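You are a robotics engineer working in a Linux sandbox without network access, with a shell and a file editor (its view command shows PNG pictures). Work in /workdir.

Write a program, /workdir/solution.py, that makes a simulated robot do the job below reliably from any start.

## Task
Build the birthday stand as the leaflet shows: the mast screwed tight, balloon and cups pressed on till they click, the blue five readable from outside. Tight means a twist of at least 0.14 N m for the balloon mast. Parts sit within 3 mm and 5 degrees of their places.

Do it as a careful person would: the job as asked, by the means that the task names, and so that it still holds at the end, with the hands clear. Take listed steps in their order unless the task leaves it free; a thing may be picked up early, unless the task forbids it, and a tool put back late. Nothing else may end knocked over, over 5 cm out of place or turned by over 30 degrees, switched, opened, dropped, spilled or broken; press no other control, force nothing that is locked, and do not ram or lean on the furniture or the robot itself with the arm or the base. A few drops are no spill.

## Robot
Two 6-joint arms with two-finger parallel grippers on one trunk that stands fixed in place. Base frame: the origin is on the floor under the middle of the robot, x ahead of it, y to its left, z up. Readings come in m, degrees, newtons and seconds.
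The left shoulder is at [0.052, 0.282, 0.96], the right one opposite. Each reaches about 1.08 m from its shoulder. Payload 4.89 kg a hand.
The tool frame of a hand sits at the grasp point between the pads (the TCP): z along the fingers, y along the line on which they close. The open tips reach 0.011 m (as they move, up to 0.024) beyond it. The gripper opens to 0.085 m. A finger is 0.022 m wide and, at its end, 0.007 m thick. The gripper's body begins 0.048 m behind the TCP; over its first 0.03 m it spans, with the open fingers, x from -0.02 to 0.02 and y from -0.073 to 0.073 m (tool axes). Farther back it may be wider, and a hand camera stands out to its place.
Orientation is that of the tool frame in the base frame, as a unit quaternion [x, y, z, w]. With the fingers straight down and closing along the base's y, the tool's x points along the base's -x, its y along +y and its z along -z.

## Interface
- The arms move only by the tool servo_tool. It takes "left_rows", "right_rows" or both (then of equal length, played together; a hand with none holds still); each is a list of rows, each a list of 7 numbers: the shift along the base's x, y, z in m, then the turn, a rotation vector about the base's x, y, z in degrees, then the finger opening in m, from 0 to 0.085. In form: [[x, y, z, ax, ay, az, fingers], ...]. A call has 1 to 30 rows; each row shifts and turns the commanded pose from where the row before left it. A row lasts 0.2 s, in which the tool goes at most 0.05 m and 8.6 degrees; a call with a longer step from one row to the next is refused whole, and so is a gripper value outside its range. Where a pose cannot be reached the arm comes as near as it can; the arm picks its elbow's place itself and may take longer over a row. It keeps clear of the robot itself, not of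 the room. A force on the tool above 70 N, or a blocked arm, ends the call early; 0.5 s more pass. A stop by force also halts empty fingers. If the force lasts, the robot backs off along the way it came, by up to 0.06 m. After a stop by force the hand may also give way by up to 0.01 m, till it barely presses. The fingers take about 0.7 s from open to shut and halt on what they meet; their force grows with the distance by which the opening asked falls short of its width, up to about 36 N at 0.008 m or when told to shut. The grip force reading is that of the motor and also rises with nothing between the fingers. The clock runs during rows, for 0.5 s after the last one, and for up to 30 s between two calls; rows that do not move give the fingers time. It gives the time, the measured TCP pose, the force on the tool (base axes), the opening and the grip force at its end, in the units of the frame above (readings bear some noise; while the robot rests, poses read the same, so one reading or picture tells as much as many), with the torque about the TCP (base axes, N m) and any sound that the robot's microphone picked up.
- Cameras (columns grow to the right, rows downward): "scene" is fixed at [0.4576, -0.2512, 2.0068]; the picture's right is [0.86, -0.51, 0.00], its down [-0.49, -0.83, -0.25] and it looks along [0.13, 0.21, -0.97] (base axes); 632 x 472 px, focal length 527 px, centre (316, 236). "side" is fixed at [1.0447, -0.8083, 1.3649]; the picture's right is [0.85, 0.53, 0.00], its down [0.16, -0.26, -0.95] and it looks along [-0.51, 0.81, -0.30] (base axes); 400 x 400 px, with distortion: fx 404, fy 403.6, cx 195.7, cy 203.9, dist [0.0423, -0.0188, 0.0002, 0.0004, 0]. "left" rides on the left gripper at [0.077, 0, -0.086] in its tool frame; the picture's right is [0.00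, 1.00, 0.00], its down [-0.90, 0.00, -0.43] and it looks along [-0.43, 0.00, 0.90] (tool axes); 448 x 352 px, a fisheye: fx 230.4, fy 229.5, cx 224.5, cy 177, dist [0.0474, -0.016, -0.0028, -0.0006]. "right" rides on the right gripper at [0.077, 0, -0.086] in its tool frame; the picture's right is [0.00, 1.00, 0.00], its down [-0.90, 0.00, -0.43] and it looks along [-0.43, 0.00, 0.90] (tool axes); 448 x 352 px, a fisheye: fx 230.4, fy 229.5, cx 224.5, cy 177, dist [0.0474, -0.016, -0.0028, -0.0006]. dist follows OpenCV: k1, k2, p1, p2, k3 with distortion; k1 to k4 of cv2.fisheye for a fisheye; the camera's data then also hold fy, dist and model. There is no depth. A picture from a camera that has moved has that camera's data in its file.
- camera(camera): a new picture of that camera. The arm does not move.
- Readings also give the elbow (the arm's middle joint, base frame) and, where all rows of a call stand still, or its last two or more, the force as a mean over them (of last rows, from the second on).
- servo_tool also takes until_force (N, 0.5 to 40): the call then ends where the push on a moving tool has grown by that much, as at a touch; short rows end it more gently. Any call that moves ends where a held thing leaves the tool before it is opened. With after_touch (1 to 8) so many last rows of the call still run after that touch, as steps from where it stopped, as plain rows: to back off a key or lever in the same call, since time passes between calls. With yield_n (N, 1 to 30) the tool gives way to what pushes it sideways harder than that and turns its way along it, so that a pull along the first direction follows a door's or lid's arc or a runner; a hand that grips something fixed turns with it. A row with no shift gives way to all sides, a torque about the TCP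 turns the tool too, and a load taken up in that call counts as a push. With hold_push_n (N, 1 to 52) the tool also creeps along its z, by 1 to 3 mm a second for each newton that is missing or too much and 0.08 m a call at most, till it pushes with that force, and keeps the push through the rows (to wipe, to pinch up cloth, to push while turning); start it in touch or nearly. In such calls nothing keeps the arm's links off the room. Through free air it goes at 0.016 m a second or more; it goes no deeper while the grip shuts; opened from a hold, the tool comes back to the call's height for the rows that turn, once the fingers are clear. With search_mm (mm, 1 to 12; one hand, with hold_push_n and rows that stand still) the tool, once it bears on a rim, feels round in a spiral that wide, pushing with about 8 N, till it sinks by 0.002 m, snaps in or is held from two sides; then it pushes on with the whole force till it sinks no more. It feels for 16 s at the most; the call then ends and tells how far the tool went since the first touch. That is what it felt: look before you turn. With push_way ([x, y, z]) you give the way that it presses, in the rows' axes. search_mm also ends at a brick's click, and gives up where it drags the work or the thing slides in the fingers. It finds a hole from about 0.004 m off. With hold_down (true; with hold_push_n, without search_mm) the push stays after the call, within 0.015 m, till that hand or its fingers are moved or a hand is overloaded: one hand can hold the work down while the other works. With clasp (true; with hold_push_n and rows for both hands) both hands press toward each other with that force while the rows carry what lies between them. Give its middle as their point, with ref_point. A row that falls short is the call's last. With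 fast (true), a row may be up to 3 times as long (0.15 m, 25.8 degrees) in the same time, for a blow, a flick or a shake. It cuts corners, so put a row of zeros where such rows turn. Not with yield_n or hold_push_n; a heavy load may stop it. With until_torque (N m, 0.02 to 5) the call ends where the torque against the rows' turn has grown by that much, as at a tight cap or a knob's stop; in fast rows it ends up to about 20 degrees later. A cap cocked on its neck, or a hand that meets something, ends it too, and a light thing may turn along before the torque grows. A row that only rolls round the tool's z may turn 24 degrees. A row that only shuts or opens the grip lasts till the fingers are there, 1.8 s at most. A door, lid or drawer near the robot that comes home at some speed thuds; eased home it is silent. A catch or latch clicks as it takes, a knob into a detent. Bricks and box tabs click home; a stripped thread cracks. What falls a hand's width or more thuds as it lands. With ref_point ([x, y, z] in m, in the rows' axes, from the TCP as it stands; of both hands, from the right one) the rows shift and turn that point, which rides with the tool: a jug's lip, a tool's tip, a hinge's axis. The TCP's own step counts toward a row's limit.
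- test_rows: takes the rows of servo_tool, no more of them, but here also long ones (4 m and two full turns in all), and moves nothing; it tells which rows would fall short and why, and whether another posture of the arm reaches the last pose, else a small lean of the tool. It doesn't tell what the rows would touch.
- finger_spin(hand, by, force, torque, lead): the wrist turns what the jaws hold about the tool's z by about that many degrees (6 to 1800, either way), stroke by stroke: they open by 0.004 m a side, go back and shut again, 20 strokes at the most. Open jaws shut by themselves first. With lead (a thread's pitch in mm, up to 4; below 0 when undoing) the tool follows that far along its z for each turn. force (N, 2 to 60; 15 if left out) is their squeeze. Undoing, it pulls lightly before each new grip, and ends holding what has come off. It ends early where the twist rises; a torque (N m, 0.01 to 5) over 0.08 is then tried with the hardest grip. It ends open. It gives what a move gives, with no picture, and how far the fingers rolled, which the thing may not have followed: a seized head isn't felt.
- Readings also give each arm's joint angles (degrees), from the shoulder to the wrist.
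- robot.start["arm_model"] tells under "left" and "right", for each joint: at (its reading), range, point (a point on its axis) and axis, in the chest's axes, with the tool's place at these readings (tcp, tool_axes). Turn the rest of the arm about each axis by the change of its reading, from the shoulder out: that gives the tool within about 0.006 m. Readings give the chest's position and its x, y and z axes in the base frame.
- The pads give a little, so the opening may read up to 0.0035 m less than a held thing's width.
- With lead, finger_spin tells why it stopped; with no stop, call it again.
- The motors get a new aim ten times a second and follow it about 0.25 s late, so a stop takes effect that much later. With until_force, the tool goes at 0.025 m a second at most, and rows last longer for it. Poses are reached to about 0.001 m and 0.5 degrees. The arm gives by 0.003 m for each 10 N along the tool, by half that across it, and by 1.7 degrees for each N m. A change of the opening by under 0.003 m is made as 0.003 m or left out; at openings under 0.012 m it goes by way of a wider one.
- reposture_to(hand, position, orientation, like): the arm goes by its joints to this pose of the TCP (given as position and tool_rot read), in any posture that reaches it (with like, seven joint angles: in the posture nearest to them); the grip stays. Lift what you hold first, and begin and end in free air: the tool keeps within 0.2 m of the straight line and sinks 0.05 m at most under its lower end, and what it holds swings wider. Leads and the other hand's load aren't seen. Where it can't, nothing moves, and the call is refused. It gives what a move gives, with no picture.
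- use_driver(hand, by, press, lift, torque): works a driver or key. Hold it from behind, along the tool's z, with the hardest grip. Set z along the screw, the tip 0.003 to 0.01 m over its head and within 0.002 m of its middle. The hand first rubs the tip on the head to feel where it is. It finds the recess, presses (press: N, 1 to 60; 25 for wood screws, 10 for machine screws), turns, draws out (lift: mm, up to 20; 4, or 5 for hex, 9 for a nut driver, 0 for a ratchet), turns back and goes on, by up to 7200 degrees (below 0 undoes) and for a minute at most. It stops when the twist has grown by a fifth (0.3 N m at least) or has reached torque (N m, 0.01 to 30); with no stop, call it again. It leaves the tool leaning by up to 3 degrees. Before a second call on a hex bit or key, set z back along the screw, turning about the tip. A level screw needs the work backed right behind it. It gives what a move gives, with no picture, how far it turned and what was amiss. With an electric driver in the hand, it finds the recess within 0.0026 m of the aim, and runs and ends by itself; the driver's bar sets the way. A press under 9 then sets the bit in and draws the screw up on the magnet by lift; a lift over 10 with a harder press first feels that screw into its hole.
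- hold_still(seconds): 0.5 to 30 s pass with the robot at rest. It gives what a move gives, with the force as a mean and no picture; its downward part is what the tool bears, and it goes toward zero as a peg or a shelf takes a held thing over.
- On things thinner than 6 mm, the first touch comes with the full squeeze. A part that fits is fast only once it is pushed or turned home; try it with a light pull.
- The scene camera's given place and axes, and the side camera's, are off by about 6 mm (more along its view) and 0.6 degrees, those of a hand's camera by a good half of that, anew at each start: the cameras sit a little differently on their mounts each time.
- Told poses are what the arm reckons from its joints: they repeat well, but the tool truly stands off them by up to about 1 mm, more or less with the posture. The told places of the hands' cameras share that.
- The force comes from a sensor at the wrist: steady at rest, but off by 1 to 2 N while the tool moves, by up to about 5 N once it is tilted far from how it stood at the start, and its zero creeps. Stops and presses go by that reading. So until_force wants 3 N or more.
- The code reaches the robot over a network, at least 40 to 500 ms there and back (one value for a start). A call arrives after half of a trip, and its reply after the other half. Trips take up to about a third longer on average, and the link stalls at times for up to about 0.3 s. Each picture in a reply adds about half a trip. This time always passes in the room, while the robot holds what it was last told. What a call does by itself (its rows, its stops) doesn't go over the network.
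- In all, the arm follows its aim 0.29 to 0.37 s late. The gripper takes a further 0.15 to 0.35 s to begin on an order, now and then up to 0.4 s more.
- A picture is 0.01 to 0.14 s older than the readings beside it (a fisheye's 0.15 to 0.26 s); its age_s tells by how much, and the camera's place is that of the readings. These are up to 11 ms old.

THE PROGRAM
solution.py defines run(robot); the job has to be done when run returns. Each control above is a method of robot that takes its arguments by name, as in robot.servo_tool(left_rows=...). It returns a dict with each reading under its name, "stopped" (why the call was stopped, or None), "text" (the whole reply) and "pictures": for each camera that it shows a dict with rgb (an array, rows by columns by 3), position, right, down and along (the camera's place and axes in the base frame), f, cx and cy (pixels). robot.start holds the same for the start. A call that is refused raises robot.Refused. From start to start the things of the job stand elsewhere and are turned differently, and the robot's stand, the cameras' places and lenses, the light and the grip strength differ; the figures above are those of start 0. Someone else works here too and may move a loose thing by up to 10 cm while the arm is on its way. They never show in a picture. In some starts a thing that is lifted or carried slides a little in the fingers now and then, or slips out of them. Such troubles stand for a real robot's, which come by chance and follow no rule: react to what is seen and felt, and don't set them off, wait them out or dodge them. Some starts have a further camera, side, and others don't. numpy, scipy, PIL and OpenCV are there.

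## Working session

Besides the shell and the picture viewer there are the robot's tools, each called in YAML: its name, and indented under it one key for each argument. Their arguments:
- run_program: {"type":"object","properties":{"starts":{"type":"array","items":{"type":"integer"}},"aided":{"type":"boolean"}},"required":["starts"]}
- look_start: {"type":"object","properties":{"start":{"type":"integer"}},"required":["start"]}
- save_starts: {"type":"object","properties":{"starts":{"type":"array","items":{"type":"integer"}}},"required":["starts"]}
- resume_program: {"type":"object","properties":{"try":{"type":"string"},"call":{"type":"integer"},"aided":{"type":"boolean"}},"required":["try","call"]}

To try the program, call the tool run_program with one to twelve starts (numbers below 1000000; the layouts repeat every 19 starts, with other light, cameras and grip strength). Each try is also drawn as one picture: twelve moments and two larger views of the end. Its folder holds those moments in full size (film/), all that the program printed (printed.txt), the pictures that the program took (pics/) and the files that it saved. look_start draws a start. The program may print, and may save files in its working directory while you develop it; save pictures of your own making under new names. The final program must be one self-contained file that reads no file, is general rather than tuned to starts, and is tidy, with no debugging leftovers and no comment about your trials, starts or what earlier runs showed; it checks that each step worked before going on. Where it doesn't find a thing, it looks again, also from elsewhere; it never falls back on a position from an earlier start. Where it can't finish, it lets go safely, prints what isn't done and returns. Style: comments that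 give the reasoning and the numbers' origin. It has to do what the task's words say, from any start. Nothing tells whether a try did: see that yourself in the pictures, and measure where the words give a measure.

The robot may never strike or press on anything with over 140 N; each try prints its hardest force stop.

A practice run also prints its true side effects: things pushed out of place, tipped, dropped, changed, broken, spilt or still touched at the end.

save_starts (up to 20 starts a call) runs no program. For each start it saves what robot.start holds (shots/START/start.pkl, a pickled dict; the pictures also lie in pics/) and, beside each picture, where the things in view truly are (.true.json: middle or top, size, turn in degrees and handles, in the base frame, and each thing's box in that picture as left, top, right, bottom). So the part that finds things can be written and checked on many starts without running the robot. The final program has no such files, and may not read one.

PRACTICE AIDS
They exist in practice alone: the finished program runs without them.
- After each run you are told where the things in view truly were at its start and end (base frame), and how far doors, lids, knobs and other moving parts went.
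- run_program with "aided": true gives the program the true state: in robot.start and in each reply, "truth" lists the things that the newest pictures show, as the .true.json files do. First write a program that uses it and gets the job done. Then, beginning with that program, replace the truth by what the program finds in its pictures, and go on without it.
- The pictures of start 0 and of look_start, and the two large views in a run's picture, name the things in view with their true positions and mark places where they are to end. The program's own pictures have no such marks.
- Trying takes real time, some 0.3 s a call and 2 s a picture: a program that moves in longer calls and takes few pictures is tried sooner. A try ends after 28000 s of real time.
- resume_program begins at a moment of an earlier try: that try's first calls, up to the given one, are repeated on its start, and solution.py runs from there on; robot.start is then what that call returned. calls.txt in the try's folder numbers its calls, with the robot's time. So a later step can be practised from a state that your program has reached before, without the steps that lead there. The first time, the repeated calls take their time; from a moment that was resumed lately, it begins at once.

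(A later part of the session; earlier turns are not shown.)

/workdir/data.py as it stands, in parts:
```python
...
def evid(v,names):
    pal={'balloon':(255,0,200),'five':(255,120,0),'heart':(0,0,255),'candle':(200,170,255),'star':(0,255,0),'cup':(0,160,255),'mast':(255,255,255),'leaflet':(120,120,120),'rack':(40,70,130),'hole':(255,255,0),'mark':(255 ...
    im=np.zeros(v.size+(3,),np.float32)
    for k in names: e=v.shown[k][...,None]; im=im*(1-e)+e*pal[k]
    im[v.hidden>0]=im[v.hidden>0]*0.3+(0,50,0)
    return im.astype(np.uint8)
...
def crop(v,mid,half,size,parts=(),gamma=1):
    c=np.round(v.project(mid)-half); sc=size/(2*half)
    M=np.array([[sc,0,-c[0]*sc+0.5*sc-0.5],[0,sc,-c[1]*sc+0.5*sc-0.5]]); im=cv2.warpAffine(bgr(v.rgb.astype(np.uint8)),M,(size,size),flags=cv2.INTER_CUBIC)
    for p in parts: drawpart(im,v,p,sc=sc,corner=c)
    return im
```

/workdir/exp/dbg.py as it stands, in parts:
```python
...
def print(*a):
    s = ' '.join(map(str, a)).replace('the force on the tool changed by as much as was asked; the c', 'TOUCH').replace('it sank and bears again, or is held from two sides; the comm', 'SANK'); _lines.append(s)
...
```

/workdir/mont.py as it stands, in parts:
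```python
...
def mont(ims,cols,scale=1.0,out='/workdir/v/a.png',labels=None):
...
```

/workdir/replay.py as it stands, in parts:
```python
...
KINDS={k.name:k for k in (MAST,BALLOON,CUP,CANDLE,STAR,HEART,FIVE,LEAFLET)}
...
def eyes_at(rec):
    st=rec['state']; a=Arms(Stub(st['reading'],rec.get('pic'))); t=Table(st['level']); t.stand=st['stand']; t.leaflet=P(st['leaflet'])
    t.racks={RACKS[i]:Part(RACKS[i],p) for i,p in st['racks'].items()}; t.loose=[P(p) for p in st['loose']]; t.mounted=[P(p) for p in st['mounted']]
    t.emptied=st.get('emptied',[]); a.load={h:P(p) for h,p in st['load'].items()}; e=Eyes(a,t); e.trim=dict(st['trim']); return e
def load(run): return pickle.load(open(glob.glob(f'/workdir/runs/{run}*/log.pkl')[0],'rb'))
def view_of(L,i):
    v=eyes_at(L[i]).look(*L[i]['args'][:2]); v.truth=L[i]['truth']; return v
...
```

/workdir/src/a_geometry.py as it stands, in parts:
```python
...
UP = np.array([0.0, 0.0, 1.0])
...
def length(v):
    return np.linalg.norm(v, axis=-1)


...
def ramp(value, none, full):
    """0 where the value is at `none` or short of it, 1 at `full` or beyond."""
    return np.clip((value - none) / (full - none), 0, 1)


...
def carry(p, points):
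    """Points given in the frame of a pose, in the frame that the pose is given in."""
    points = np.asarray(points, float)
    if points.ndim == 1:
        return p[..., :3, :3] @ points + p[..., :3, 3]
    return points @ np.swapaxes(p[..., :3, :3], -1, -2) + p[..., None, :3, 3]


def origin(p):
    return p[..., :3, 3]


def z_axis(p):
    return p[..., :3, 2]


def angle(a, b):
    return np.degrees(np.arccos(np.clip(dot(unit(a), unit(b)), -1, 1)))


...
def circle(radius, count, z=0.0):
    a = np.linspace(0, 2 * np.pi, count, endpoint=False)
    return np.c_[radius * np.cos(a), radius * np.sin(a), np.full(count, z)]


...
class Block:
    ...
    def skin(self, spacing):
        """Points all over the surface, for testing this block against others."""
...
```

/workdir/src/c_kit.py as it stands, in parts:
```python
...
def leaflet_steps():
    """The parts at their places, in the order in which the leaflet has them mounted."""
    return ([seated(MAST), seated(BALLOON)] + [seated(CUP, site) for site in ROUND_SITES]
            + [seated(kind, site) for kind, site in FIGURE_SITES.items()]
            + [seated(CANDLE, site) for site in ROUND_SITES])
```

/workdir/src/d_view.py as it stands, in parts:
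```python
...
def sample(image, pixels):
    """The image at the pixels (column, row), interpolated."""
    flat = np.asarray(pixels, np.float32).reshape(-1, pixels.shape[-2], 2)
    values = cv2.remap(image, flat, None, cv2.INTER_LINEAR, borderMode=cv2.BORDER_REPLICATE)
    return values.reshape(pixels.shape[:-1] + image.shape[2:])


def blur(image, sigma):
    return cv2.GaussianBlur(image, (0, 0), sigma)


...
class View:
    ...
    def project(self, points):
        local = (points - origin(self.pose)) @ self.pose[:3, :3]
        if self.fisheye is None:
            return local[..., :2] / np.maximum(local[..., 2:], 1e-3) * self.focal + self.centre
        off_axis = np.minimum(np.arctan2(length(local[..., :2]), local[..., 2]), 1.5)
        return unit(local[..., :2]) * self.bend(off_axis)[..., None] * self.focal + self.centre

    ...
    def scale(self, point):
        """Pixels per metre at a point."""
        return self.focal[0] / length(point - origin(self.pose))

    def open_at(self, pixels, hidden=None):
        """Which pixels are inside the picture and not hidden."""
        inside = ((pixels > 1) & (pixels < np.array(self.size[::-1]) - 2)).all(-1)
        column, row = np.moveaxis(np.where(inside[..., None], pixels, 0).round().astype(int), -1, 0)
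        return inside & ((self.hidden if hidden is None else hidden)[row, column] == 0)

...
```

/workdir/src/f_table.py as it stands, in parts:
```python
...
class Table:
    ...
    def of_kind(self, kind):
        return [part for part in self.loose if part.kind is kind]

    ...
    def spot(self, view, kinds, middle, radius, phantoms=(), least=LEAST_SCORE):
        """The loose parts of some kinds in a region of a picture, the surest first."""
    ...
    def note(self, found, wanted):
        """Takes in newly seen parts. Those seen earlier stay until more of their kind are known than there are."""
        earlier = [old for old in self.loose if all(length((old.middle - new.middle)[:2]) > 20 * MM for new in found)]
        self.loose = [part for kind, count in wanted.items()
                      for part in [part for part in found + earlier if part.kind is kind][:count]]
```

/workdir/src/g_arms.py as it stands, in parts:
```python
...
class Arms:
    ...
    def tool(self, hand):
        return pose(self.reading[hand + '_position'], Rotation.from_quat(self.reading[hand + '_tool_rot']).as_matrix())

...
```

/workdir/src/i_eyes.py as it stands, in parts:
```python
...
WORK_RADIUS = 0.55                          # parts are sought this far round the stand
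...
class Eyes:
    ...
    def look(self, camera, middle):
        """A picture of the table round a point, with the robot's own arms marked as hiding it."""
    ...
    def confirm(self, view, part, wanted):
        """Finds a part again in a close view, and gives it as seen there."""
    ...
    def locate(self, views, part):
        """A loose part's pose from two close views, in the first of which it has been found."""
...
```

run_program:
  starts: [30,31,32,33,34,35,36,37]
  aided: true

```text
start 30: the program ran to its end; ended at 916 s after 488 calls; force stops 0; side effects: bd five on the floor; picture: runs/026_start30/film.png
truly, at the start (base frame, m): birthday stand middle [0.621, -0.05, 0.989], turned -49.0 degrees; birthday candle middle [0.401, 0.051, 1.021], turned -45.0 degrees; birthday candle middle [0.44, 0.091, 1.021], turned -45.0 degrees; birthday candle middle [0.48, 0.13, 1.021], turned -45.0 degrees; birthday candle middle [0.52, 0.169, 1.021], turned -45.0 degrees; birthday candle middle [0.56, 0.209, 1.021], turned -45.0 degrees; wooden five middle [0.771, -0.308, 1.004], turned 66.0 degrees; wooden heart middle [0.729, -0.239, 1.003], turned -46.0 degrees; wooden star middle [0.764, -0.204, 1.004], turned -46.0 degrees; candle cup middle [0.508, 0.245, 0.985], turned -54.0 degrees; candle cup middle [0.414, -0.013, 0.989], turned 48.0 degrees; candle cup middle [0.423, 0.156, 0.985], turned -133.0 degrees; candle cup middle [0.766, 0.054, 0.985], turned -33.0 degrees; candle cup middle [0.694, 0.269, 0.985], turned 141.0 degrees; balloon mast middle [0.888, -0.205, 0.982], turned 10.0 degrees; wooden balloon middle [0.814, -0.118, 0.989], turned 27.0 degrees
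truly, at the end (base frame, m): birthday stand middle [0.621, -0.05, 0.989], turned -49.0 degrees; birthday candle middle [0.456, 0.05, 0.995], turned -92.0 degrees; birthday candle middle [0.51, 0.062, 0.994], turned -118.0 degrees; birthday candle middle [0.48, -0.001, 1.016], turned -13.0 degrees; birthday candle middle [0.52, 0.169, 1.021], turned -45.0 degrees; birthday candle middle [0.56, 0.209, 1.021], turned -45.0 degrees; wooden five middle [0.37, -0.502, 0.006], turned -27.0 degrees; wooden heart middle [0.7, -0.026, 1.011], turned -143.0 degrees; wooden star middle [0.629, -0.081, 1.013], turned -104.0 degrees; candle cup middle [0.508, 0.245, 0.985], turned -54.0 degrees; candle cup middle [0.639, 0.083, 0.985], turned 51.0 degrees; candle cup middle [0.823, -0.05, 0.986], turned -137.0 degrees; candle cup middle [0.607, -0.006, 1.011], turned -49.0 degrees; candle cup middle [0.694, 0.269, 0.985], turned 141.0 degrees; balloon mast middle [0.716, 0.004, 1.005], turned 58.0 degrees; wooden balloon middle [0.705, -0.087, 1.015], turned 118.0 degrees
0 retries; Not done: mast, balloon, cup, cup, cup, cup, cup, star, heart, five, candle, candle, candle, candle, candle. ; real 647

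start 31: the program ran to its end; ended at 804 s after 446 calls; force stops 0; side effects: bd cup1 on the floor; bd cup2 on the floor; picture: runs/026_start31/film.png
truly, at the start (base frame, m): birthday stand middle [0.674, 0.023, 0.989], turned -43.0 degrees; birthday candle middle [0.426, 0.091, 1.021], turned -45.0 degrees; birthday candle middle [0.466, 0.131, 1.021], turned -45.0 degrees; birthday candle middle [0.506, 0.17, 1.021], turned -45.0 degrees; birthday candle middle [0.545, 0.21, 1.021], turned -45.0 degrees; birthday candle middle [0.585, 0.25, 1.021], turned -45.0 degrees; wooden five middle [0.59, -0.1, 1.004], turned -59.0 degrees; wooden heart middle [0.844, -0.171, 1.003], turned -26.0 degrees; wooden star middle [0.865, -0.126, 1.004], turned -26.0 degrees; candle cup middle [0.512, 0.24, 0.985], turned 130.0 degrees; candle cup middle [0.339, 0.087, 0.985], turned 109.0 degrees; candle cup middle [0.405, 0.142, 0.985], turned -148.0 degrees; candle cup middle [0.462, 0.215, 0.985], turned 55.0 degrees; candle cup middle [0.524, -0.06, 0.985], turned -128.0 degrees; balloon mast middle [0.87, 0.031, 0.982], turned 111.0 degrees; wooden balloon middle [0.889, -0.037, 0.989], turned 40.0 degrees
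truly, at the end (base frame, m): birthday stand middle [0.674, 0.023, 0.989], turned -43.0 degrees; birthday candle middle [0.426, 0.091, 1.021], turned -44.0 degrees; birthday candle middle [0.466, 0.131, 1.021], turned -45.0 degrees; birthday candle middle [0.599, 0.125, 1.0], turned 20.0 degrees; birthday candle middle [0.545, 0.21, 1.021], turned -45.0 degrees; birthday candle middle [0.583, 0.255, 1.021], turned -26.0 degrees; wooden five middle [0.622, -0.093, 0.994], turned -44.0 degrees; wooden heart middle [0.754, -0.115, 0.998], turned 60.0 degrees; wooden star middle [0.813, -0.085, 0.976], turned -29.0 degrees; candle cup middle [0.511, 0.239, 0.985], turned 135.0 degrees; candle cup middle [0.519, -0.633, 0.014], turned -29.0 degrees; candle cup middle [0.534, 0.391, 0.014], turned -48.0 degrees; candle cup middle [0.661, 0.128, 1.011], turned 78.0 degrees; candle cup middle [0.524, -0.06, 0.985], turned -128.0 degrees; balloon mast middle [0.87, 0.009, 0.982], turned -50.0 degrees; wooden balloon middle [0.978, -0.067, 0.989], turned 116.0 degrees
0 retries; Not done: mast, balloon, cup, cup, cup, cup, cup, star, heart, five, candle, candle, candle, candle, candle. ; real 565

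start 32: the program ran to its end; ended at 817 s after 467 calls; force stops 0; side effects: none; picture: runs/026_start32/film.png
truly, at the start (base frame, m): birthday stand middle [0.635, -0.03, 0.989], turned -45.0 degrees; birthday candle middle [0.43, 0.073, 1.021], turned -43.0 degrees; birthday candle middle [0.468, 0.114, 1.021], turned -43.0 degrees; birthday candle middle [0.506, 0.155, 1.021], turned -43.0 degrees; birthday candle middle [0.544, 0.196, 1.021], turned -43.0 degrees; birthday candle middle [0.582, 0.238, 1.021], turned -43.0 degrees; wooden five middle [0.563, -0.198, 1.004], turned -124.0 degrees; wooden heart middle [0.758, -0.245, 1.003], turned -8.0 degrees; wooden star middle [0.765, -0.196, 1.004], turned -8.0 degrees; candle cup middle [0.392, 0.145, 0.985], turned -154.0 degrees; candle cup middle [0.51, 0.255, 0.985], turned -117.0 degrees; candle cup middle [0.799, -0.086, 0.985], turned 19.0 degrees; candle cup middle [0.361, 0.047, 0.985], turned -142.0 degrees; candle cup middle [0.452, -0.059, 0.985], turned -122.0 degrees; balloon mast middle [0.884, -0.078, 0.982], turned -103.0 degrees; wooden balloon middle [0.778, 0.08, 0.989], turned 18.0 degrees
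truly, at the end (base frame, m): birthday stand middle [0.635, -0.03, 0.989], turned -45.0 degrees; birthday candle middle [0.507, 0.055, 1.034], turned -91.0 degrees; birthday candle middle [0.529, -0.011, 1.042], turned -37.0 degrees; birthday candle middle [0.506, 0.155, 1.021], turned -43.0 degrees; birthday candle middle [0.551, 0.196, 1.021], turned -8.0 degrees; birthday candle middle [0.582, 0.238, 1.021], turned -43.0 degrees; wooden five middle [0.567, -0.172, 1.004], turned -99.0 degrees; wooden heart middle [0.758, -0.245, 1.003], turned -9.0 degrees; wooden star middle [0.829, -0.144, 0.976], turned -98.0 degrees; candle cup middle [0.451, 0.175, 0.986], turned -150.0 degrees; candle cup middle [0.51, 0.255, 0.985], turned -117.0 degrees; candle cup middle [0.797, -0.086, 0.985], turned 17.0 degrees; candle cup middle [0.629, -0.065, 1.011], turned -24.0 degrees; candle cup middle [0.459, -0.008, 0.987], turned 96.0 degrees; balloon mast middle [0.856, 0.013, 0.982], turned -104.0 degrees; wooden balloon middle [0.786, -0.024, 0.989], turned -34.0 degrees
0 retries; Not done: mast, balloon, cup, cup, cup, cup, cup, star, heart, five, candle, candle, candle, candle, candle. ; real 570

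start 33: the program ran to its end; ended at 845 s after 448 calls; force stops 0; side effects: none; picture: runs/026_start33/film.png
truly, at the start (base frame, m): birthday stand middle [0.686, 0.035, 0.989], turned 139.0 degrees; birthday candle middle [0.391, 0.056, 1.021], turned -45.0 degrees; birthday candle middle [0.431, 0.095, 1.021], turned -45.0 degrees; birthday candle middle [0.47, 0.135, 1.021], turned -45.0 degrees; birthday candle middle [0.51, 0.175, 1.021], turned -45.0 degrees; birthday candle middle [0.549, 0.214, 1.021], turned -45.0 degrees; wooden five middle [0.752, -0.267, 1.004], turned 156.0 degrees; wooden heart middle [0.7, -0.211, 1.003], turned -41.0 degrees; wooden star middle [0.733, -0.173, 1.004], turned -41.0 degrees; candle cup middle [0.384, 0.142, 0.985], turned 149.0 degrees; candle cup middle [0.535, -0.091, 0.985], turned -143.0 degrees; candle cup middle [0.529, 0.273, 0.985], turned -81.0 degrees; candle cup middle [0.635, -0.152, 0.985], turned -55.0 degrees; candle cup middle [0.44, -0.068, 0.985], turned -47.0 degrees; balloon mast middle [0.842, -0.114, 0.982], turned 9.0 degrees; wooden balloon middle [0.97, -0.079, 0.989], turned -69.0 degrees
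truly, at the end (base frame, m): birthday stand middle [0.686, 0.035, 0.989], turned 139.0 degrees; birthday candle middle [0.391, 0.048, 1.021], turned -38.0 degrees; birthday candle middle [0.43, 0.102, 1.021], turned -50.0 degrees; birthday candle middle [0.47, 0.135, 1.021], turned -45.0 degrees; birthday candle middle [0.51, 0.175, 1.021], turned -45.0 degrees; birthday candle middle [0.547, 0.22, 1.021], turned -36.0 degrees; wooden five middle [0.75, -0.101, 0.976], turned -99.0 degrees; wooden heart middle [0.699, -0.212, 1.003], turned -41.0 degrees; wooden star middle [0.717, -0.16, 1.017], turned -44.0 degrees; candle cup middle [0.353, 0.106, 0.985], turned 115.0 degrees; candle cup middle [0.531, -0.088, 0.986], turned -159.0 degrees; candle cup middle [0.529, 0.273, 0.985], turned -81.0 degrees; candle cup middle [0.68, -0.116, 0.984], turned -71.0 degrees; candle cup middle [0.556, -0.051, 0.984], turned 129.0 degrees; balloon mast middle [0.842, -0.114, 0.982], turned 9.0 degrees; wooden balloon middle [0.943, -0.159, 0.989], turned 26.0 degrees
0 retries; Not done: mast, balloon, cup, cup, cup, cup, cup, star, heart, five, candle, candle, candle, candle, candle. ; real 598

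start 34: the program ran to its end; ended at 928 s after 509 calls; force stops 0; side effects: none; picture: runs/026_start34/film.png
truly, at the start (base frame, m): birthday stand middle [0.601, -0.051, 0.989], turned -46.0 degrees; birthday candle middle [0.341, 0.014, 1.021], turned -46.0 degrees; birthday candle middle [0.381, 0.053, 1.021], turned -46.0 degrees; birthday candle middle [0.422, 0.092, 1.021], turned -46.0 degrees; birthday candle middle [0.462, 0.131, 1.021], turned -46.0 degrees; birthday candle middle [0.502, 0.17, 1.021], turned -46.0 degrees; wooden five middle [0.679, -0.182, 1.004], turned -139.0 degrees; wooden heart middle [0.692, -0.249, 1.003], turned -45.0 degrees; wooden star middle [0.727, -0.214, 1.004], turned -45.0 degrees; candle cup middle [0.487, -0.174, 0.985], turned -36.0 degrees; candle cup middle [0.397, 0.155, 0.985], turned -59.0 degrees; candle cup middle [0.334, 0.096, 0.985], turned 107.0 degrees; candle cup middle [0.717, 0.045, 0.985], turned 58.0 degrees; candle cup middle [0.618, 0.164, 0.985], turned 86.0 degrees; balloon mast middle [0.797, -0.038, 0.982], turned 19.0 degrees; wooden balloon middle [0.856, -0.294, 0.989], turned -141.0 degrees
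truly, at the end (base frame, m): birthday stand middle [0.601, -0.051, 0.989], turned -46.0 degrees; birthday candle middle [0.426, -0.034, 1.016], turned 179.0 degrees; birthday candle middle [0.383, 0.053, 1.021], turned -47.0 degrees; birthday candle middle [0.509, 0.033, 1.016], turned -8.0 degrees; birthday candle middle [0.464, 0.13, 1.021], turned -46.0 degrees; birthday candle middle [0.504, 0.162, 1.021], turned -33.0 degrees; wooden five middle [0.653, -0.169, 0.994], turned -139.0 degrees; wooden heart middle [0.704, -0.142, 0.976], turned 2.0 degrees; wooden star middle [0.775, -0.153, 0.976], turned 13.0 degrees; candle cup middle [0.486, -0.172, 0.985], turned -33.0 degrees; candle cup middle [0.397, 0.155, 0.985], turned -59.0 degrees; candle cup middle [0.545, 0.034, 1.011], turned 179.0 degrees; candle cup middle [0.715, 0.045, 0.985], turned 70.0 degrees; candle cup middle [0.618, 0.165, 0.985], turned 90.0 degrees; balloon mast middle [0.802, -0.036, 0.982], turned 25.0 degrees; wooden balloon middle [0.786, -0.209, 0.989], turned -140.0 degrees
0 retries; Not done: mast, balloon, cup, cup, cup, cup, cup, star, heart, five, candle, candle, candle, candle, candle. ; real 628

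start 35: the program ran to its end; ended at 931 s after 473 calls; force stops 0; side effects: bd cup3 on the floor; picture: runs/026_start35/film.png
truly, at the start (base frame, m): birthday stand middle [0.635, -0.026, 0.989], turned -44.0 degrees; birthday candle middle [0.391, 0.056, 1.021], turned -45.0 degrees; birthday candle middle [0.431, 0.095, 1.021], turned -45.0 degrees; birthday candle middle [0.47, 0.135, 1.021], turned -45.0 degrees; birthday candle middle [0.51, 0.175, 1.021], turned -45.0 degrees; birthday candle middle [0.549, 0.214, 1.021], turned -45.0 degrees; wooden five middle [0.872, 0.016, 1.004], turned -61.0 degrees; wooden heart middle [0.73, -0.255, 1.003], turned -40.0 degrees; wooden star middle [0.762, -0.216, 1.004], turned -40.0 degrees; candle cup middle [0.467, -0.089, 0.985], turned -35.0 degrees; candle cup middle [0.762, 0.08, 0.985], turned 118.0 degrees; candle cup middle [0.595, 0.346, 0.985], turned -59.0 degrees; candle cup middle [0.351, 0.04, 0.987], turned 165.0 degrees; candle cup middle [0.651, 0.196, 0.985], turned 48.0 degrees; balloon mast middle [0.884, -0.099, 0.982], turned 22.0 degrees; wooden balloon middle [0.821, -0.175, 0.989], turned 51.0 degrees
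truly, at the end (base frame, m): birthday stand middle [0.635, -0.026, 0.989], turned -44.0 degrees; birthday candle middle [0.447, 0.041, 1.034], turned -8.0 degrees; birthday candle middle [0.431, 0.095, 1.021], turned -45.0 degrees; birthday candle middle [0.518, 0.075, 0.997], turned 29.0 degrees; birthday candle middle [0.51, 0.175, 1.021], turned -45.0 degrees; birthday candle middle [0.564, 0.137, 1.034], turned -109.0 degrees; wooden five middle [0.687, -0.051, 1.002], turned -55.0 degrees; wooden heart middle [0.717, -0.232, 1.016], turned -38.0 degrees; wooden star middle [0.76, -0.218, 1.004], turned -40.0 degrees; candle cup middle [0.467, -0.089, 0.985], turned -35.0 degrees; candle cup middle [0.829, 0.072, 0.984], turned -95.0 degrees; candle cup middle [0.593, 0.346, 0.986], turned -52.0 degrees; candle cup middle [-0.11, -0.368, 0.014], turned -83.0 degrees; candle cup middle [0.596, 0.05, 1.007], turned -78.0 degrees; balloon mast middle [0.865, -0.084, 0.982], turned 158.0 degrees; wooden balloon middle [0.821, -0.174, 0.989], turned 51.0 degrees
0 retries; Not done: mast, balloon, cup, cup, cup, cup, cup, star, heart, five, candle, candle, candle, candle, candle. ; real 620

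start 36: the program ran to its end; ended at 936 s after 523 calls; force stops 0; side effects: none; picture: runs/026_start36/film.png
truly, at the start (base frame, m): birthday stand middle [0.635, -0.03, 0.989], turned -45.0 degrees; birthday candle middle [0.391, 0.056, 1.021], turned -45.0 degrees; birthday candle middle [0.431, 0.095, 1.021], turned -45.0 degrees; birthday candle middle [0.47, 0.135, 1.021], turned -45.0 degrees; birthday candle middle [0.51, 0.175, 1.021], turned -45.0 degrees; birthday candle middle [0.549, 0.214, 1.021], turned -45.0 degrees; wooden five middle [0.694, -0.179, 1.004], turned 10.0 degrees; wooden heart middle [0.739, -0.247, 1.003], turned -47.0 degrees; wooden star middle [0.775, -0.213, 1.004], turned -47.0 degrees; candle cup middle [0.51, -0.117, 0.985], turned -121.0 degrees; candle cup middle [0.452, -0.063, 0.985], turned -29.0 degrees; candle cup middle [0.329, 0.093, 0.985], turned 103.0 degrees; candle cup middle [0.463, 0.219, 0.985], turned -167.0 degrees; candle cup middle [0.719, 0.137, 0.985], turned 103.0 degrees; balloon mast middle [0.872, -0.084, 0.982], turned 23.0 degrees; wooden balloon middle [0.889, -0.181, 0.989], turned 133.0 degrees
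truly, at the end (base frame, m): birthday stand middle [0.635, -0.03, 0.989], turned -45.0 degrees; birthday candle middle [0.391, 0.056, 1.021], turned -45.0 degrees; birthday candle middle [0.431, 0.095, 1.021], turned -45.0 degrees; birthday candle middle [0.474, 0.067, 1.034], turned -103.0 degrees; birthday candle middle [0.663, 0.005, 1.042], turned 6.0 degrees; birthday candle middle [0.584, 0.114, 1.016], turned -14.0 degrees; wooden five middle [0.671, -0.151, 0.994], turned 11.0 degrees; wooden heart middle [0.739, -0.246, 1.003], turned -46.0 degrees; wooden star middle [0.796, -0.181, 0.999], turned -55.0 degrees; candle cup middle [0.51, -0.117, 0.985], turned -121.0 degrees; candle cup middle [0.433, -0.035, 0.985], turned 120.0 degrees; candle cup middle [0.332, 0.059, 0.985], turned 115.0 degrees; candle cup middle [0.496, 0.156, 1.003], turned 58.0 degrees; candle cup middle [0.566, -0.013, 1.011], turned -74.0 degrees; balloon mast middle [0.93, -0.064, 0.982], turned -160.0 degrees; wooden balloon middle [0.84, -0.091, 0.989], turned 88.0 degrees
0 retries; Not done: mast, balloon, cup, cup, cup, cup, cup, star, heart, five, candle, candle, candle, candle, candle. ; real 608

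start 37: the program ran to its end; ended at 893 s after 512 calls; force stops 0; side effects: none; picture: runs/026_start37/film.png
truly, at the start (base frame, m): birthday stand middle [0.581, -0.159, 0.989], turned 46.0 degrees; birthday candle middle [0.377, -0.039, 1.021], turned -44.0 degrees; birthday candle middle [0.416, 0.002, 1.021], turned -44.0 degrees; birthday candle middle [0.455, 0.042, 1.021], turned -44.0 degrees; birthday candle middle [0.494, 0.082, 1.021], turned -44.0 degrees; birthday candle middle [0.533, 0.122, 1.021], turned -44.0 degrees; wooden five middle [0.743, -0.466, 1.004], turned 76.0 degrees; wooden heart middle [0.694, -0.321, 1.003], turned -30.0 degrees; wooden star middle [0.719, -0.277, 1.004], turned -30.0 degrees; candle cup middle [0.337, -0.103, 0.985], turned -65.0 degrees; candle cup middle [0.399, 0.059, 0.985], turned 16.0 degrees; candle cup middle [0.624, 0.031, 0.985], turned 59.0 degrees; candle cup middle [0.451, 0.114, 0.985], turned -137.0 degrees; candle cup middle [0.696, -0.026, 0.985], turned 177.0 degrees; balloon mast middle [0.864, -0.181, 0.982], turned -164.0 degrees; wooden balloon middle [0.842, -0.278, 0.989], turned -169.0 degrees
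truly, at the end (base frame, m): birthday stand middle [0.581, -0.159, 0.989], turned 46.0 degrees; birthday candle middle [0.377, -0.039, 1.021], turned -44.0 degrees; birthday candle middle [0.416, 0.002, 1.021], turned -44.0 degrees; birthday candle middle [0.647, -0.152, 1.042], turned 7.0 degrees; birthday candle middle [0.53, -0.045, 1.016], turned -78.0 degrees; birthday candle middle [0.684, 0.094, 0.977], turned 43.0 degrees; wooden five middle [0.643, -0.424, 0.976], turned 117.0 degrees; wooden heart middle [0.473, -0.215, 0.997], turned 110.0 degrees; wooden star middle [0.719, -0.277, 1.004], turned -30.0 degrees; candle cup middle [0.362, -0.102, 0.985], turned -69.0 degrees; candle cup middle [0.399, 0.059, 0.986], turned 25.0 degrees; candle cup middle [0.624, 0.031, 0.986], turned 59.0 degrees; candle cup middle [0.496, -0.002, 0.999], turned 173.0 degrees; candle cup middle [0.709, -0.053, 0.985], turned -149.0 degrees; balloon mast middle [0.801, -0.154, 0.982], turned -146.0 degrees; wooden balloon middle [0.788, -0.2, 0.989], turned -141.0 degrees
0 retries; Not done: mast, balloon, cup, cup, cup, cup, cup, star, heart, five, candle, candle, candle, candle, candle. ; real 601
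```

```bash
cd /workdir; for r in runs/026_*; do echo $r; grep -E "DROPPED|LANDED|TAKE|FAILED" $r/dbg.txt | sed -e 's/DROPPED \([a-z]*\) at/\1/; s/LANDED [a-z]*/->/; s/share //' | tr -s ' ' | awk '/^->/{print p,$0;p="";next}{if(p)print p; p=$0}' | awk '{ if ($0 ~ /TAKE|FAILED| 0.0[01][0-9]*\]/) print }' | cut -c1-170; done; python3 - <<'E'
import sys; sys.path[:0]=['/workdir']
from replay import *
C=collections.defaultdict(list)
for n in range(30,38):
    L=load(f'026_start{n}')
    for r in L:
        if r['what']=='drop': C[r['kind']].append((r['true']['tilt'],round(r['true']['centre'][2]*1000-970)))
for k,v in C.items(): print(k,sorted(v))
E
```

```text
runs/026_start30
FAILED cup TypeError("'NoneType' object is not subscriptable")
FAILED cup TypeError("'NoneType' object is not subscriptable")
runs/026_start31
cup [0.4877 0.1033 1.1275] 0.07 -> [0.534 0.391 0.014] 62 -48.0
cup [0.3972 0.0445 1.0741] 0.19 -> [ 0.519 -0.633 0.014] 62 -29.0
FAILED heart TypeError("'NoneType' object is not subscriptable")
FAILED candle Setback('the left arm was stopped on its way: stopped in row 3 (left hand): the held thing left the 
runs/026_start32
TAKE the cup is not where it was seen
runs/026_start33
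TAKE the mast is not where it was seen
FAILED candle Setback('the left arm was stopped on its way: stopped in row 3 (left hand): the held thing left the 
FAILED candle Setback('the right arm was stopped on its way: stopped in row 3 (right hand): the held thing left th
runs/026_start34
runs/026_start35
FAILED balloon Setback('the right arm was stopped on its way: stopped in row 3 (right hand): the held thing left th
cup [ 0.5355 -0.0093 1.0823] 0.46 -> [-0.11 -0.368 0.014] 62 -83.0
FAILED star Setback('the right arm was stopped on its way: stopped in row 3 (right hand): the held thing left th
runs/026_start36
runs/026_start37
mast [(66, 38), (97, 12), (97, 12), (97, 12), (97, 12), (97, 12), (97, 12)]
balloon [(79, 19), (79, 19), (79, 19), (79, 19), (79, 19), (79, 19), (79, 45)]
cup [(0, 15), (0, 15), (0, 15), (0, 15), (0, 15), (0, 15), (0, 15), (0, 15), (0, 16), (0, 16), (0, 16), (0, 33), (0, 41), (0, 41), (0, 41), (0, 41), (0, 41), (38, 37), (42, 29), (62, -956), (62, -956), (62, -956), (62, 14), (62, 14), (62, 14), (113, 15), (113, 15), (172, 17), (180, 15)]
star [(0, 29), (0, 34), (0, 47), (72, 43), (90, 6), (90, 6), (90, 6)]
heart [(0, 33), (0, 33), (0, 33), (0, 46), (73, 41), (90, 6), (148, 27)]
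five [(0, 34), (10, 302), (56, 24), (59, 24), (59, 24), (90, 6), (90, 6), (90, 32)]
candle [(0, 46), (0, 46), (0, 46), (0, 46), (0, 46), (0, 64), (0, 64), (0, 64), (0, 64), (0, 72), (0, 72), (0, 72), (9, 51), (10, 51), (82, 30), (86, 27), (90, 7), (90, 24), (90, 25)]
```

```bash
cd /workdir; cat > /tmp/drops.py <<'E'
"""drop dataset -> /tmp/drops.pkl (small)"""
import sys; sys.path[:0]=['/workdir']
from replay import *
out=[]
for n in range(30,38):
    L=load(f'026_start{n}')
    for r in L:
        if r['what']=='drop' and 0.95<r['true']['centre'][2]<1.1:
            d=dict(name=f"{n}.{r['n']}",kind=r['kind'],true=r['true'],before=L[r['before']],after=L[r['after']],close=[L[i] for i in r['close']])
            pickle.dump(d,open(f"/workdir/v/drop_{d['name']}.pkl",'wb')); out.append((d['name'],d['kind'],r['true']['tilt']))
pickle.dump(out,open('/workdir/v/drops.pkl','wb')); print(len(out))
E
python3 /tmp/drops.py; cat > dropset.py <<'E'
from replay import *
INDEX=pickle.load(open('/workdir/v/drops.pkl','rb'))
def case(name): return pickle.load(open(f'/workdir/v/drop_{name}.pkl','rb'))
def vw(rec):
    v=eyes_at(rec).look(*rec['args'][:2]); v.truth=rec['truth']; return v
def select(argv):
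    return [n for n,k,t in INDEX if not argv or n in argv or k in argv or ('odd' in argv and t not in (0,97,79))]
ALL=collections.Counter(g.kind for g in leaflet_steps())
def centre(p): return carry(p.pose,(p.kind.skin.min(0)+p.kind.skin.max(0))/2*[0,0,1])
def err(p,t): return length(centre(p)-t['centre'])*1000, float(angle(z_axis(p.pose),UP))
E
cat > /tmp/t24.py <<'E'
"""baseline: survey + confirm + locate on the drop set"""
import sys,time; sys.path[:0]=['/workdir']
from dropset import *
for name in select(sys.argv[1:]):
    d=case(name); K=KINDS[d['kind']]; t=d['true']; e=eyes_at(d['after']); T=e.table; v=vw(d['after'])
    T.note(T.spot(v,ALL,origin(T.stand),WORK_RADIUS),ALL)
    c=[p for p in T.of_kind(K) if length((centre(p)-t['centre'])[:2])<0.025]; s=f"{name} {K.name} t{t['tilt']} z{t['centre'][2]*1000-970:.0f}: "
    if not c: print(s,'NOT SEEN'); continue
    p=c[0]; s+='scene %.2f e%.0f t%.0f'%(p.score,*err(p,t))
    try:
        V=[vw(r) for r in d['close'][:2]]; p=e.confirm(V[0],p,ALL); s+=' | conf %.2f e%.0f t%.0f'%(p.score,*err(p,t))
        p=e.locate(V,p); a,b=err(p,t); s+=' | loc %.2f e%.1f t%.0f'%(p.score,a,b)
        if a<2.5 and abs(b-t['tilt'])<6: continue
    except Setback as x: s+=' '+str(x)[-22:]
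    print(s)
E
time python3 /tmp/t24.py
```

```text
80
30.70 mast t66 z38: scene 0.73 e6 t97 | conf 0.58 e35 t97 s of the mast disagree
30.283 star t72 z43: scene 0.68 e14 t0 | conf 0.42 e22 t0 | loc 0.63 e6.3 t1
30.328 heart t73 z41: scene 0.53 e18 t0  not where it was seen
30.445 candle t90 z24: scene 0.74 e3 t90 | conf 0.65 e4 t90 | loc 0.74 e7.7 t90
31.108 balloon t79 z19: scene 0.93 e4 t79 | conf 0.86 e3 t79 | loc 0.66 e3.3 t79
31.282 star t90 z6: scene 0.48 e27 t0  not where it was seen
31.350 five t59 z24: scene 0.54 e39 t0  not where it was seen
31.418 candle t82 z30: scene 0.75 e24 t90  not where it was seen
32.187 cup t172 z17: scene 0.88 e4 t0 | conf 0.76 e3 t0 | loc 0.75 e3.5 t6
32.274 star t90 z6:  NOT SEEN
32.386 candle t10 z51:  NOT SEEN
32.425 candle t0 z64: scene 0.72 e13 t0 | conf 0.62 e13 t0 | loc 0.61 e12.5 t0
33.81 balloon t79 z19: scene 0.87 e5 t79 | conf 0.78 e4 t79 | loc 0.71 e3.4 t79
33.158 cup t180 z15: scene 0.83 e1 t0 | conf 0.83 e3 t0 | loc 0.77 e1.9 t0
33.238 cup t62 z14: scene 0.70 e3 t0 | conf 0.56 e4 t0 ws of the cup disagree
34.70 mast t97 z12: scene 0.87 e4 t97  not where it was seen
34.311 star t90 z6:  NOT SEEN
34.353 heart t90 z6:  NOT SEEN
34.389 five t59 z24: scene 0.51 e11 t0  not where it was seen
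35.131 cup t62 z14: scene 0.80 e3 t0 | conf 0.76 e5 t0 | loc 0.49 e3.8 t3
35.200 cup t38 z37: scene 0.79 e5 t0 | conf 0.48 e7 t0 | loc 0.40 e3.1 t15
35.348 five t90 z32: scene 0.68 e0 t90  not where it was seen
35.432 candle t0 z64: scene 0.73 e13 t0 | conf 0.75 e13 t0 | loc 0.68 e12.8 t0
36.190 cup t113 z15: scene 0.64 e1 t0 | conf 0.62 e2 t0 | loc 0.59 e3.5 t8
36.230 cup t0 z33: scene 0.79 e13 t0  not where it was seen
36.397 five t56 z24: scene 0.61 e11 t0 | conf 0.37 e28 t90 s of the five disagree
36.521 candle t0 z64: scene 0.72 e13 t0 | conf 0.68 e12 t0 | loc 0.73 e12.4 t0
37.226 cup t42 z29: scene 0.82 e9 t0 | conf 0.62 e9 t0 | loc 0.52 e2.1 t5
37.264 cup t113 z15: scene 0.73 e2 t0 | conf 0.61 e3 t0 | loc 0.40 e1.9 t6
37.344 heart t148 z27: scene 0.57 e15 t0  not where it was seen
37.382 five t90 z6: scene 0.65 e2 t90  not where it was seen
37.422 candle t90 z7:  NOT SEEN
real	7m10.331s
user	7m7.420s
sys	0m0.879s
```

```bash
cd /workdir; cat > /tmp/t25.py <<'E'
"""crops: scene, close0, evidence0, close1"""
import sys,time; sys.path[:0]=['/workdir']
from dropset import *
ims=[]
for name in sys.argv[1:]:
    d=case(name); K=KINDS[d['kind']]; c=np.array(d['true']['centre'])
    for i,r in enumerate([d['after']]+d['close'][:2]):
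        v=vw(r); half=1.7*K.radius*v.scale(c); ims.append(crop(v,c,half,150))
        if i<2:
            w=copy.copy(v); w.rgb=evid(v,[K.name])[...,::-1].astype(np.float32); ims.append(crop(w,c,half,150))
mont(ims,10,1)
E
python3 /tmp/t25.py 34.70 35.348 37.382 37.422 32.386 31.418 30.70 36.230 31.350 37.344 30.283 30.328 34.311 34.353
```

```text
(no output)
```

View /workdir/v/a.png

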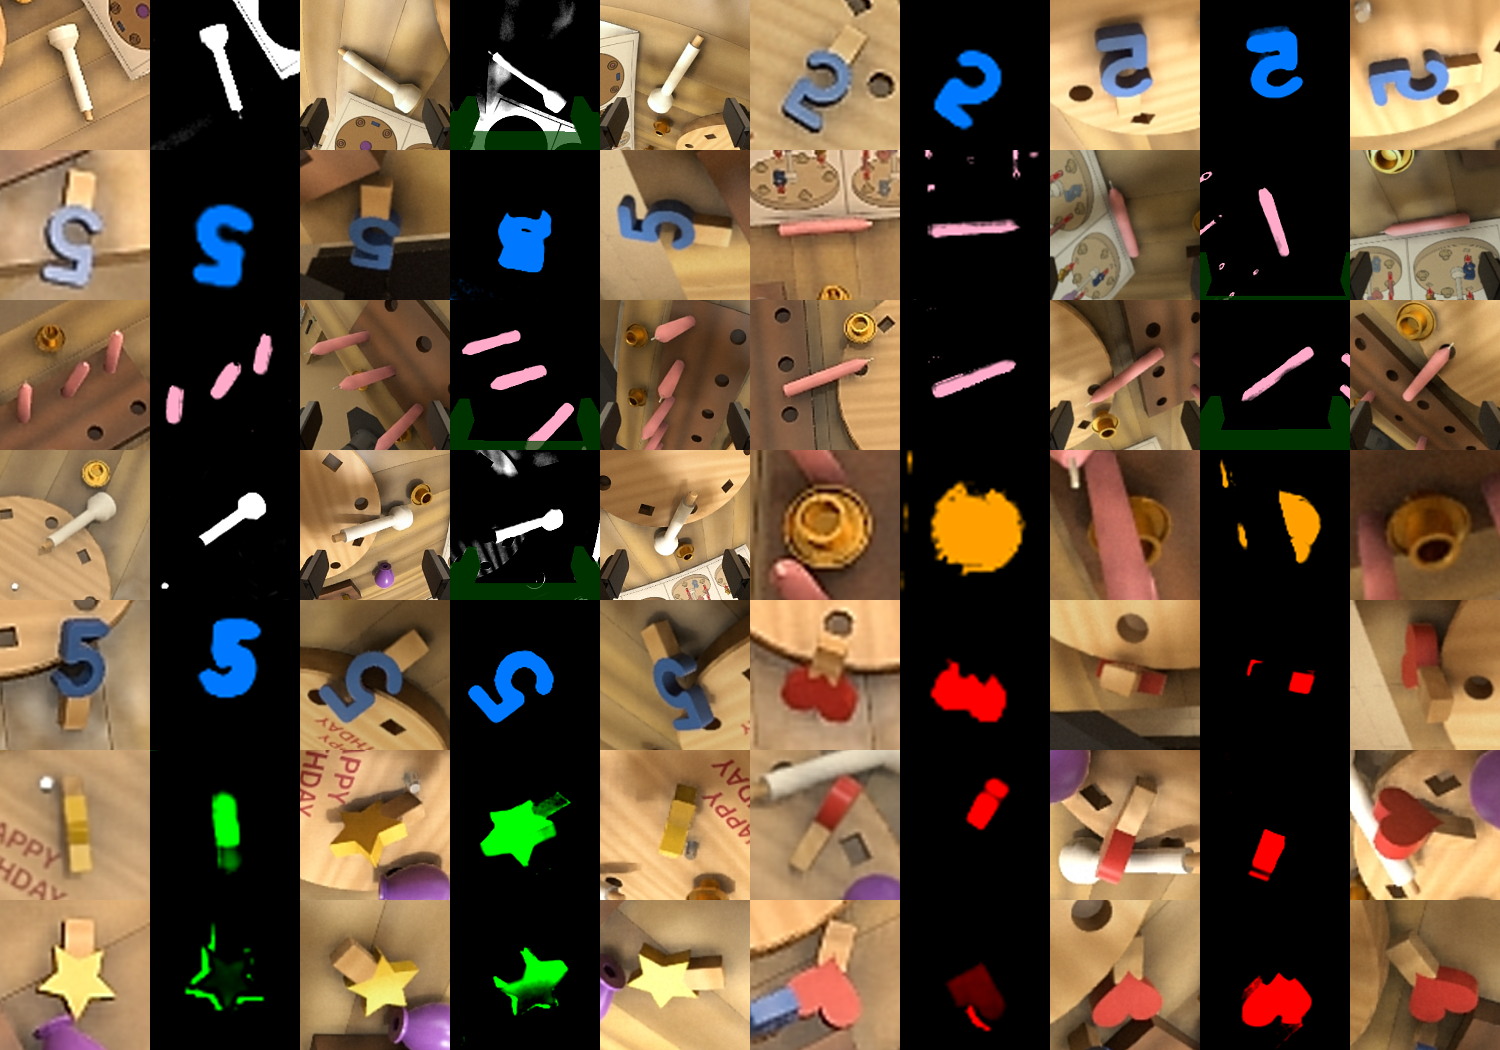

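```bash
cd /workdir; cat > /tmp/t26.py <<'E'
import sys,time; sys.path[:0]=['/workdir']
from dropset import *
def contrast(v,c):
    window=int(np.clip(0.05*v.scale(c),10,80))*2+1
    local=blur(v.log,0.6)-np.log(cv2.medianBlur(v.rgb.astype(np.uint8),window)+np.float32(8))
    red,blue,light=local[...,0]-local[...,1],local[...,2]-local[...,1],local[...,1]
    return np.maximum.reduce([ramp(light,0.12,0.25),ramp(np.abs(red+0.35*blue),0.06,0.14),ramp(np.abs(blue),0.1,0.25)])
def g(v,m): w=copy.copy(v); w.rgb=np.repeat(m[...,None]*255,3,-1).astype(np.float32); return w
ims=[]
def add(v,c,K,before=None):
    half=2*K.radius*v.scale(c); ims.extend([crop(v,c,half,125),crop(g(v,contrast(v,c)),c,half,125)])
    if before is not None: ims.append(crop(g(v,ramp(length(blur(v.log-before.log,0.7)),0.12,0.3)),c,half,125))
for name in '31.282 32.274 34.311 34.353'.split():
    d=case(name); K=KINDS[d['kind']]; c=np.array(d['true']['centre']); add(vw(d['after']),c,K,vw(d['before']))
    for r in d['close']: add(vw(r),c,K)
    ims+=[ims[-1]*0]*(-len(ims)%9)
for run,n,kind in [('025_start29',1000,'star'),('025_start29',1300,'heart'),('025_start25',1100,'star'),('025_start28',100,'mast')]:
    L=load(run); K=KINDS[kind]; looks=[(i,r) for i,r in enumerate(L) if r['what']=='look' and 'pic' in r]
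    S=[i for i,r in looks if r['args'][0]=='scene' and r['n']>=n][0]; c=np.array([t for t in L[S]['truth'] if NAMES.get(t['name'])==kind][0]['centre'])
    B=[i for i,r in looks if r['args'][0]=='scene' and i<S and any(NAMES.get(t['name'])==kind and length(np.array(t['centre'])-c)>0.02 for t in r['truth'])][-1]
    add(view_of(L,S),c,K,view_of(L,B))
    H=sorted([(length(np.array(r['pic']['position'])-c)+0.3*angle(c-r['pic']['position'],np.array(r['pic']['along']))/57,i) for i,r in looks if i>S and r['args'][0]!='scene'][:14])[:3]
    for _,i in H: add(view_of(L,i),c,K)
    ims+=[ims[-1]*0]*(-len(ims)%9)
mont(ims,9,1)
E
python3 /tmp/t26.py
```

```text
(no output)
```

View /workdir/v/a.png

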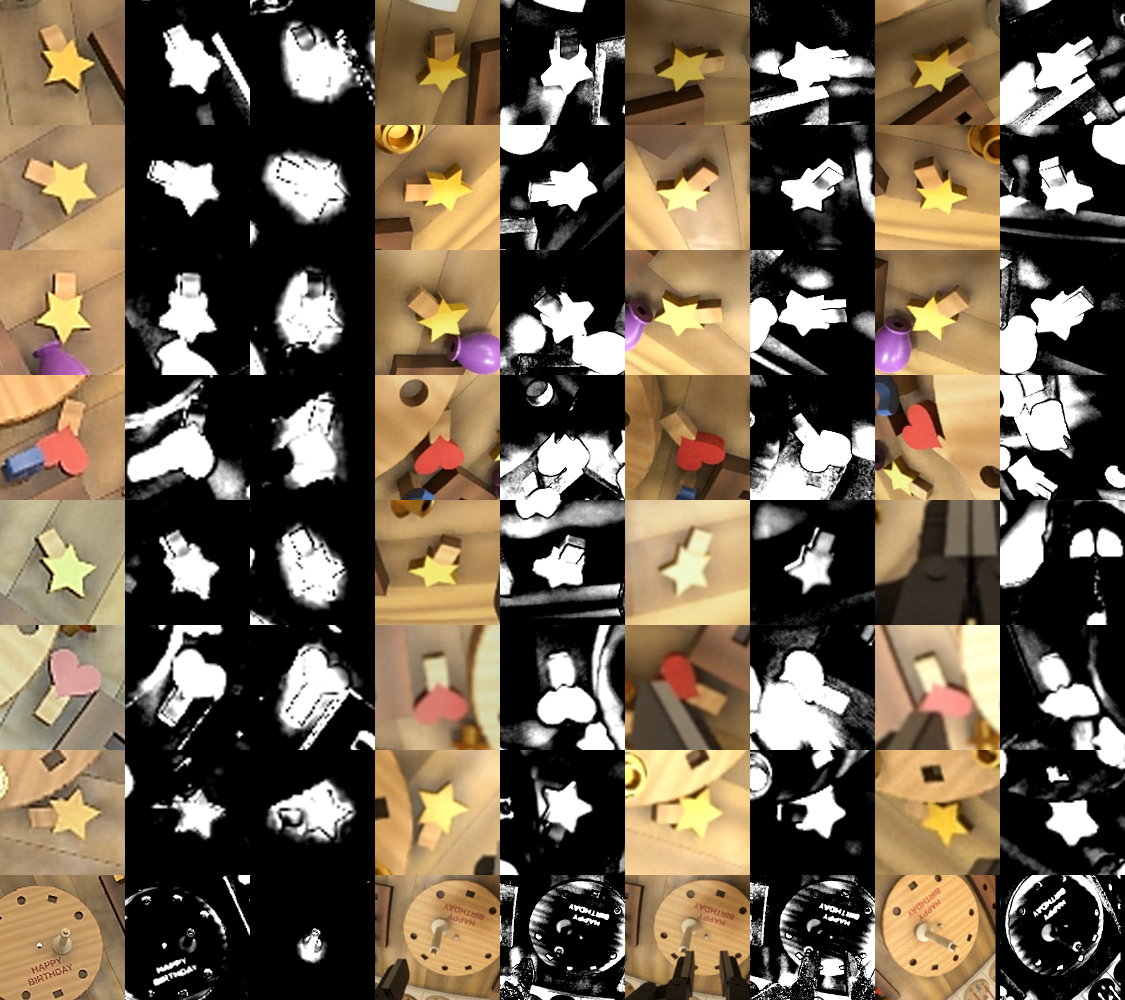

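```bash
cd /workdir; cat > /tmp/t27.py <<'E'
import sys,time; sys.path[:0]=['/workdir']
from dropset import *
def loc(v,c):
    window=int(np.clip(0.04*v.scale(c),10,60))*2+1
    local=blur(v.log,0.6)-np.log(cv2.medianBlur(v.rgb.astype(np.uint8),window)+np.float32(8))
    return np.stack([local[...,0]-local[...,1],local[...,2]-local[...,1],local[...,1]],-1)
def rep(v,pts,tag):
    px=v.project(pts); l=loc(v,pts[0])
    if v.open_at(px).all(): print(tag,' '.join(str(np.round(x*100).astype(int)) for x in sample(l,px)))
for name in '31.282 32.274 34.311 34.353'.split():
    d=case(name); c=np.array(d['true']['centre']); 
    V=[vw(r) for r in [d['after']]+d['close']]
    v=V[0]; best=max((c+[x,y,0.006] for x,y,_ in circle(0.008,12)),key=lambda p:np.abs(sample(blur(loc(v,c),2),v.project(p[None]))).sum())
    print(name,d['kind'],' '.join(str(np.round(sample(loc(v,c),v.project(best[None]))[0]*100).astype(int)) for v in V))
ims=[]
L=load('025_start28'); looks=[(i,r) for i,r in enumerate(L) if r['what']=='look' and 'pic' in r and r['n']>=110]
c=np.array([0.651,-0.075,1.052])
for i,r in looks[:9]:
    v=view_of(L,i); l=loc(v,c)
    if v.open_at(v.project(c[None]))[0] and len(ims)<18:
        w=copy.copy(v); half=0.08*v.scale(c); ims.append(crop(v,c,half,170))
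        w.rgb=np.repeat(ramp(l[...,1],0.03,0.12)[...,None]*255,3,-1).astype(np.float32); ims.append(crop(w,c,half,170))
        w.rgb=np.repeat(ramp(l[...,1]-l[...,0],0.05,0.2)[...,None]*255,3,-1).astype(np.float32); ims.append(crop(w,c,half,170))
mont(ims,9,1)
for run,n,kind in [('025_start29',1000,'star'),('025_start29',1300,'heart'),('025_start25',1100,'star')]:
    L=load(run); looks=[(i,r) for i,r in enumerate(L) if r['what']=='look' and 'pic' in r]
    S=[i for i,r in looks if r['args'][0]=='scene' and r['n']>=n][0]; c=np.array([t for t in L[S]['truth'] if NAMES.get(t['name'])==kind][0]['centre'])
    H=sorted([(length(np.array(r['pic']['position'])-c)+0.3*angle(c-r['pic']['position'],np.array(r['pic']['along']))/57,i) for i,r in looks if i>S and r['args'][0]!='scene'][:14])[:3]
    V=[view_of(L,i) for i in [S]+[i for _,i in H]]
    v=V[0]; best=max((c+[x,y,0.006] for x,y,_ in circle(0.008,12)),key=lambda p:np.abs(sample(blur(loc(v,c),2),v.project(p[None]))).sum())
    print(run,kind,' '.join(str(np.round(sample(loc(v,c),v.project(best[None]))[0]*100).astype(int)) for v in V))
E
python3 /tmp/t27.py
```

```text
31.282 star [  0 -51  52] [-13 -55  66] [-13 -44  71] [-16 -46  75]
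32.274 star [ -8 -31  42] [ -7 -55  35] [-18   0  29] [-16 -33  41]
34.311 star [-15 -29  45] [-18 -39  54] [-21  -8  38] [-24 -25  56]
34.353 heart [ 43  10 -11] [ 57  18 -32] [ 73  20 -42] [ 56  21 -40]
025_start29 star [-13 -20  42] [-17 -20  39] [-19  10  29] [-3  1 -5]
025_start29 heart [19  9  4] [ 29   7 -26] [ 25  -5 -34] [ 18   5 -16]
025_start25 star [ -2 -20  29] [-17 -20  34] [-17 -16  19] [  0 -67  31]
```

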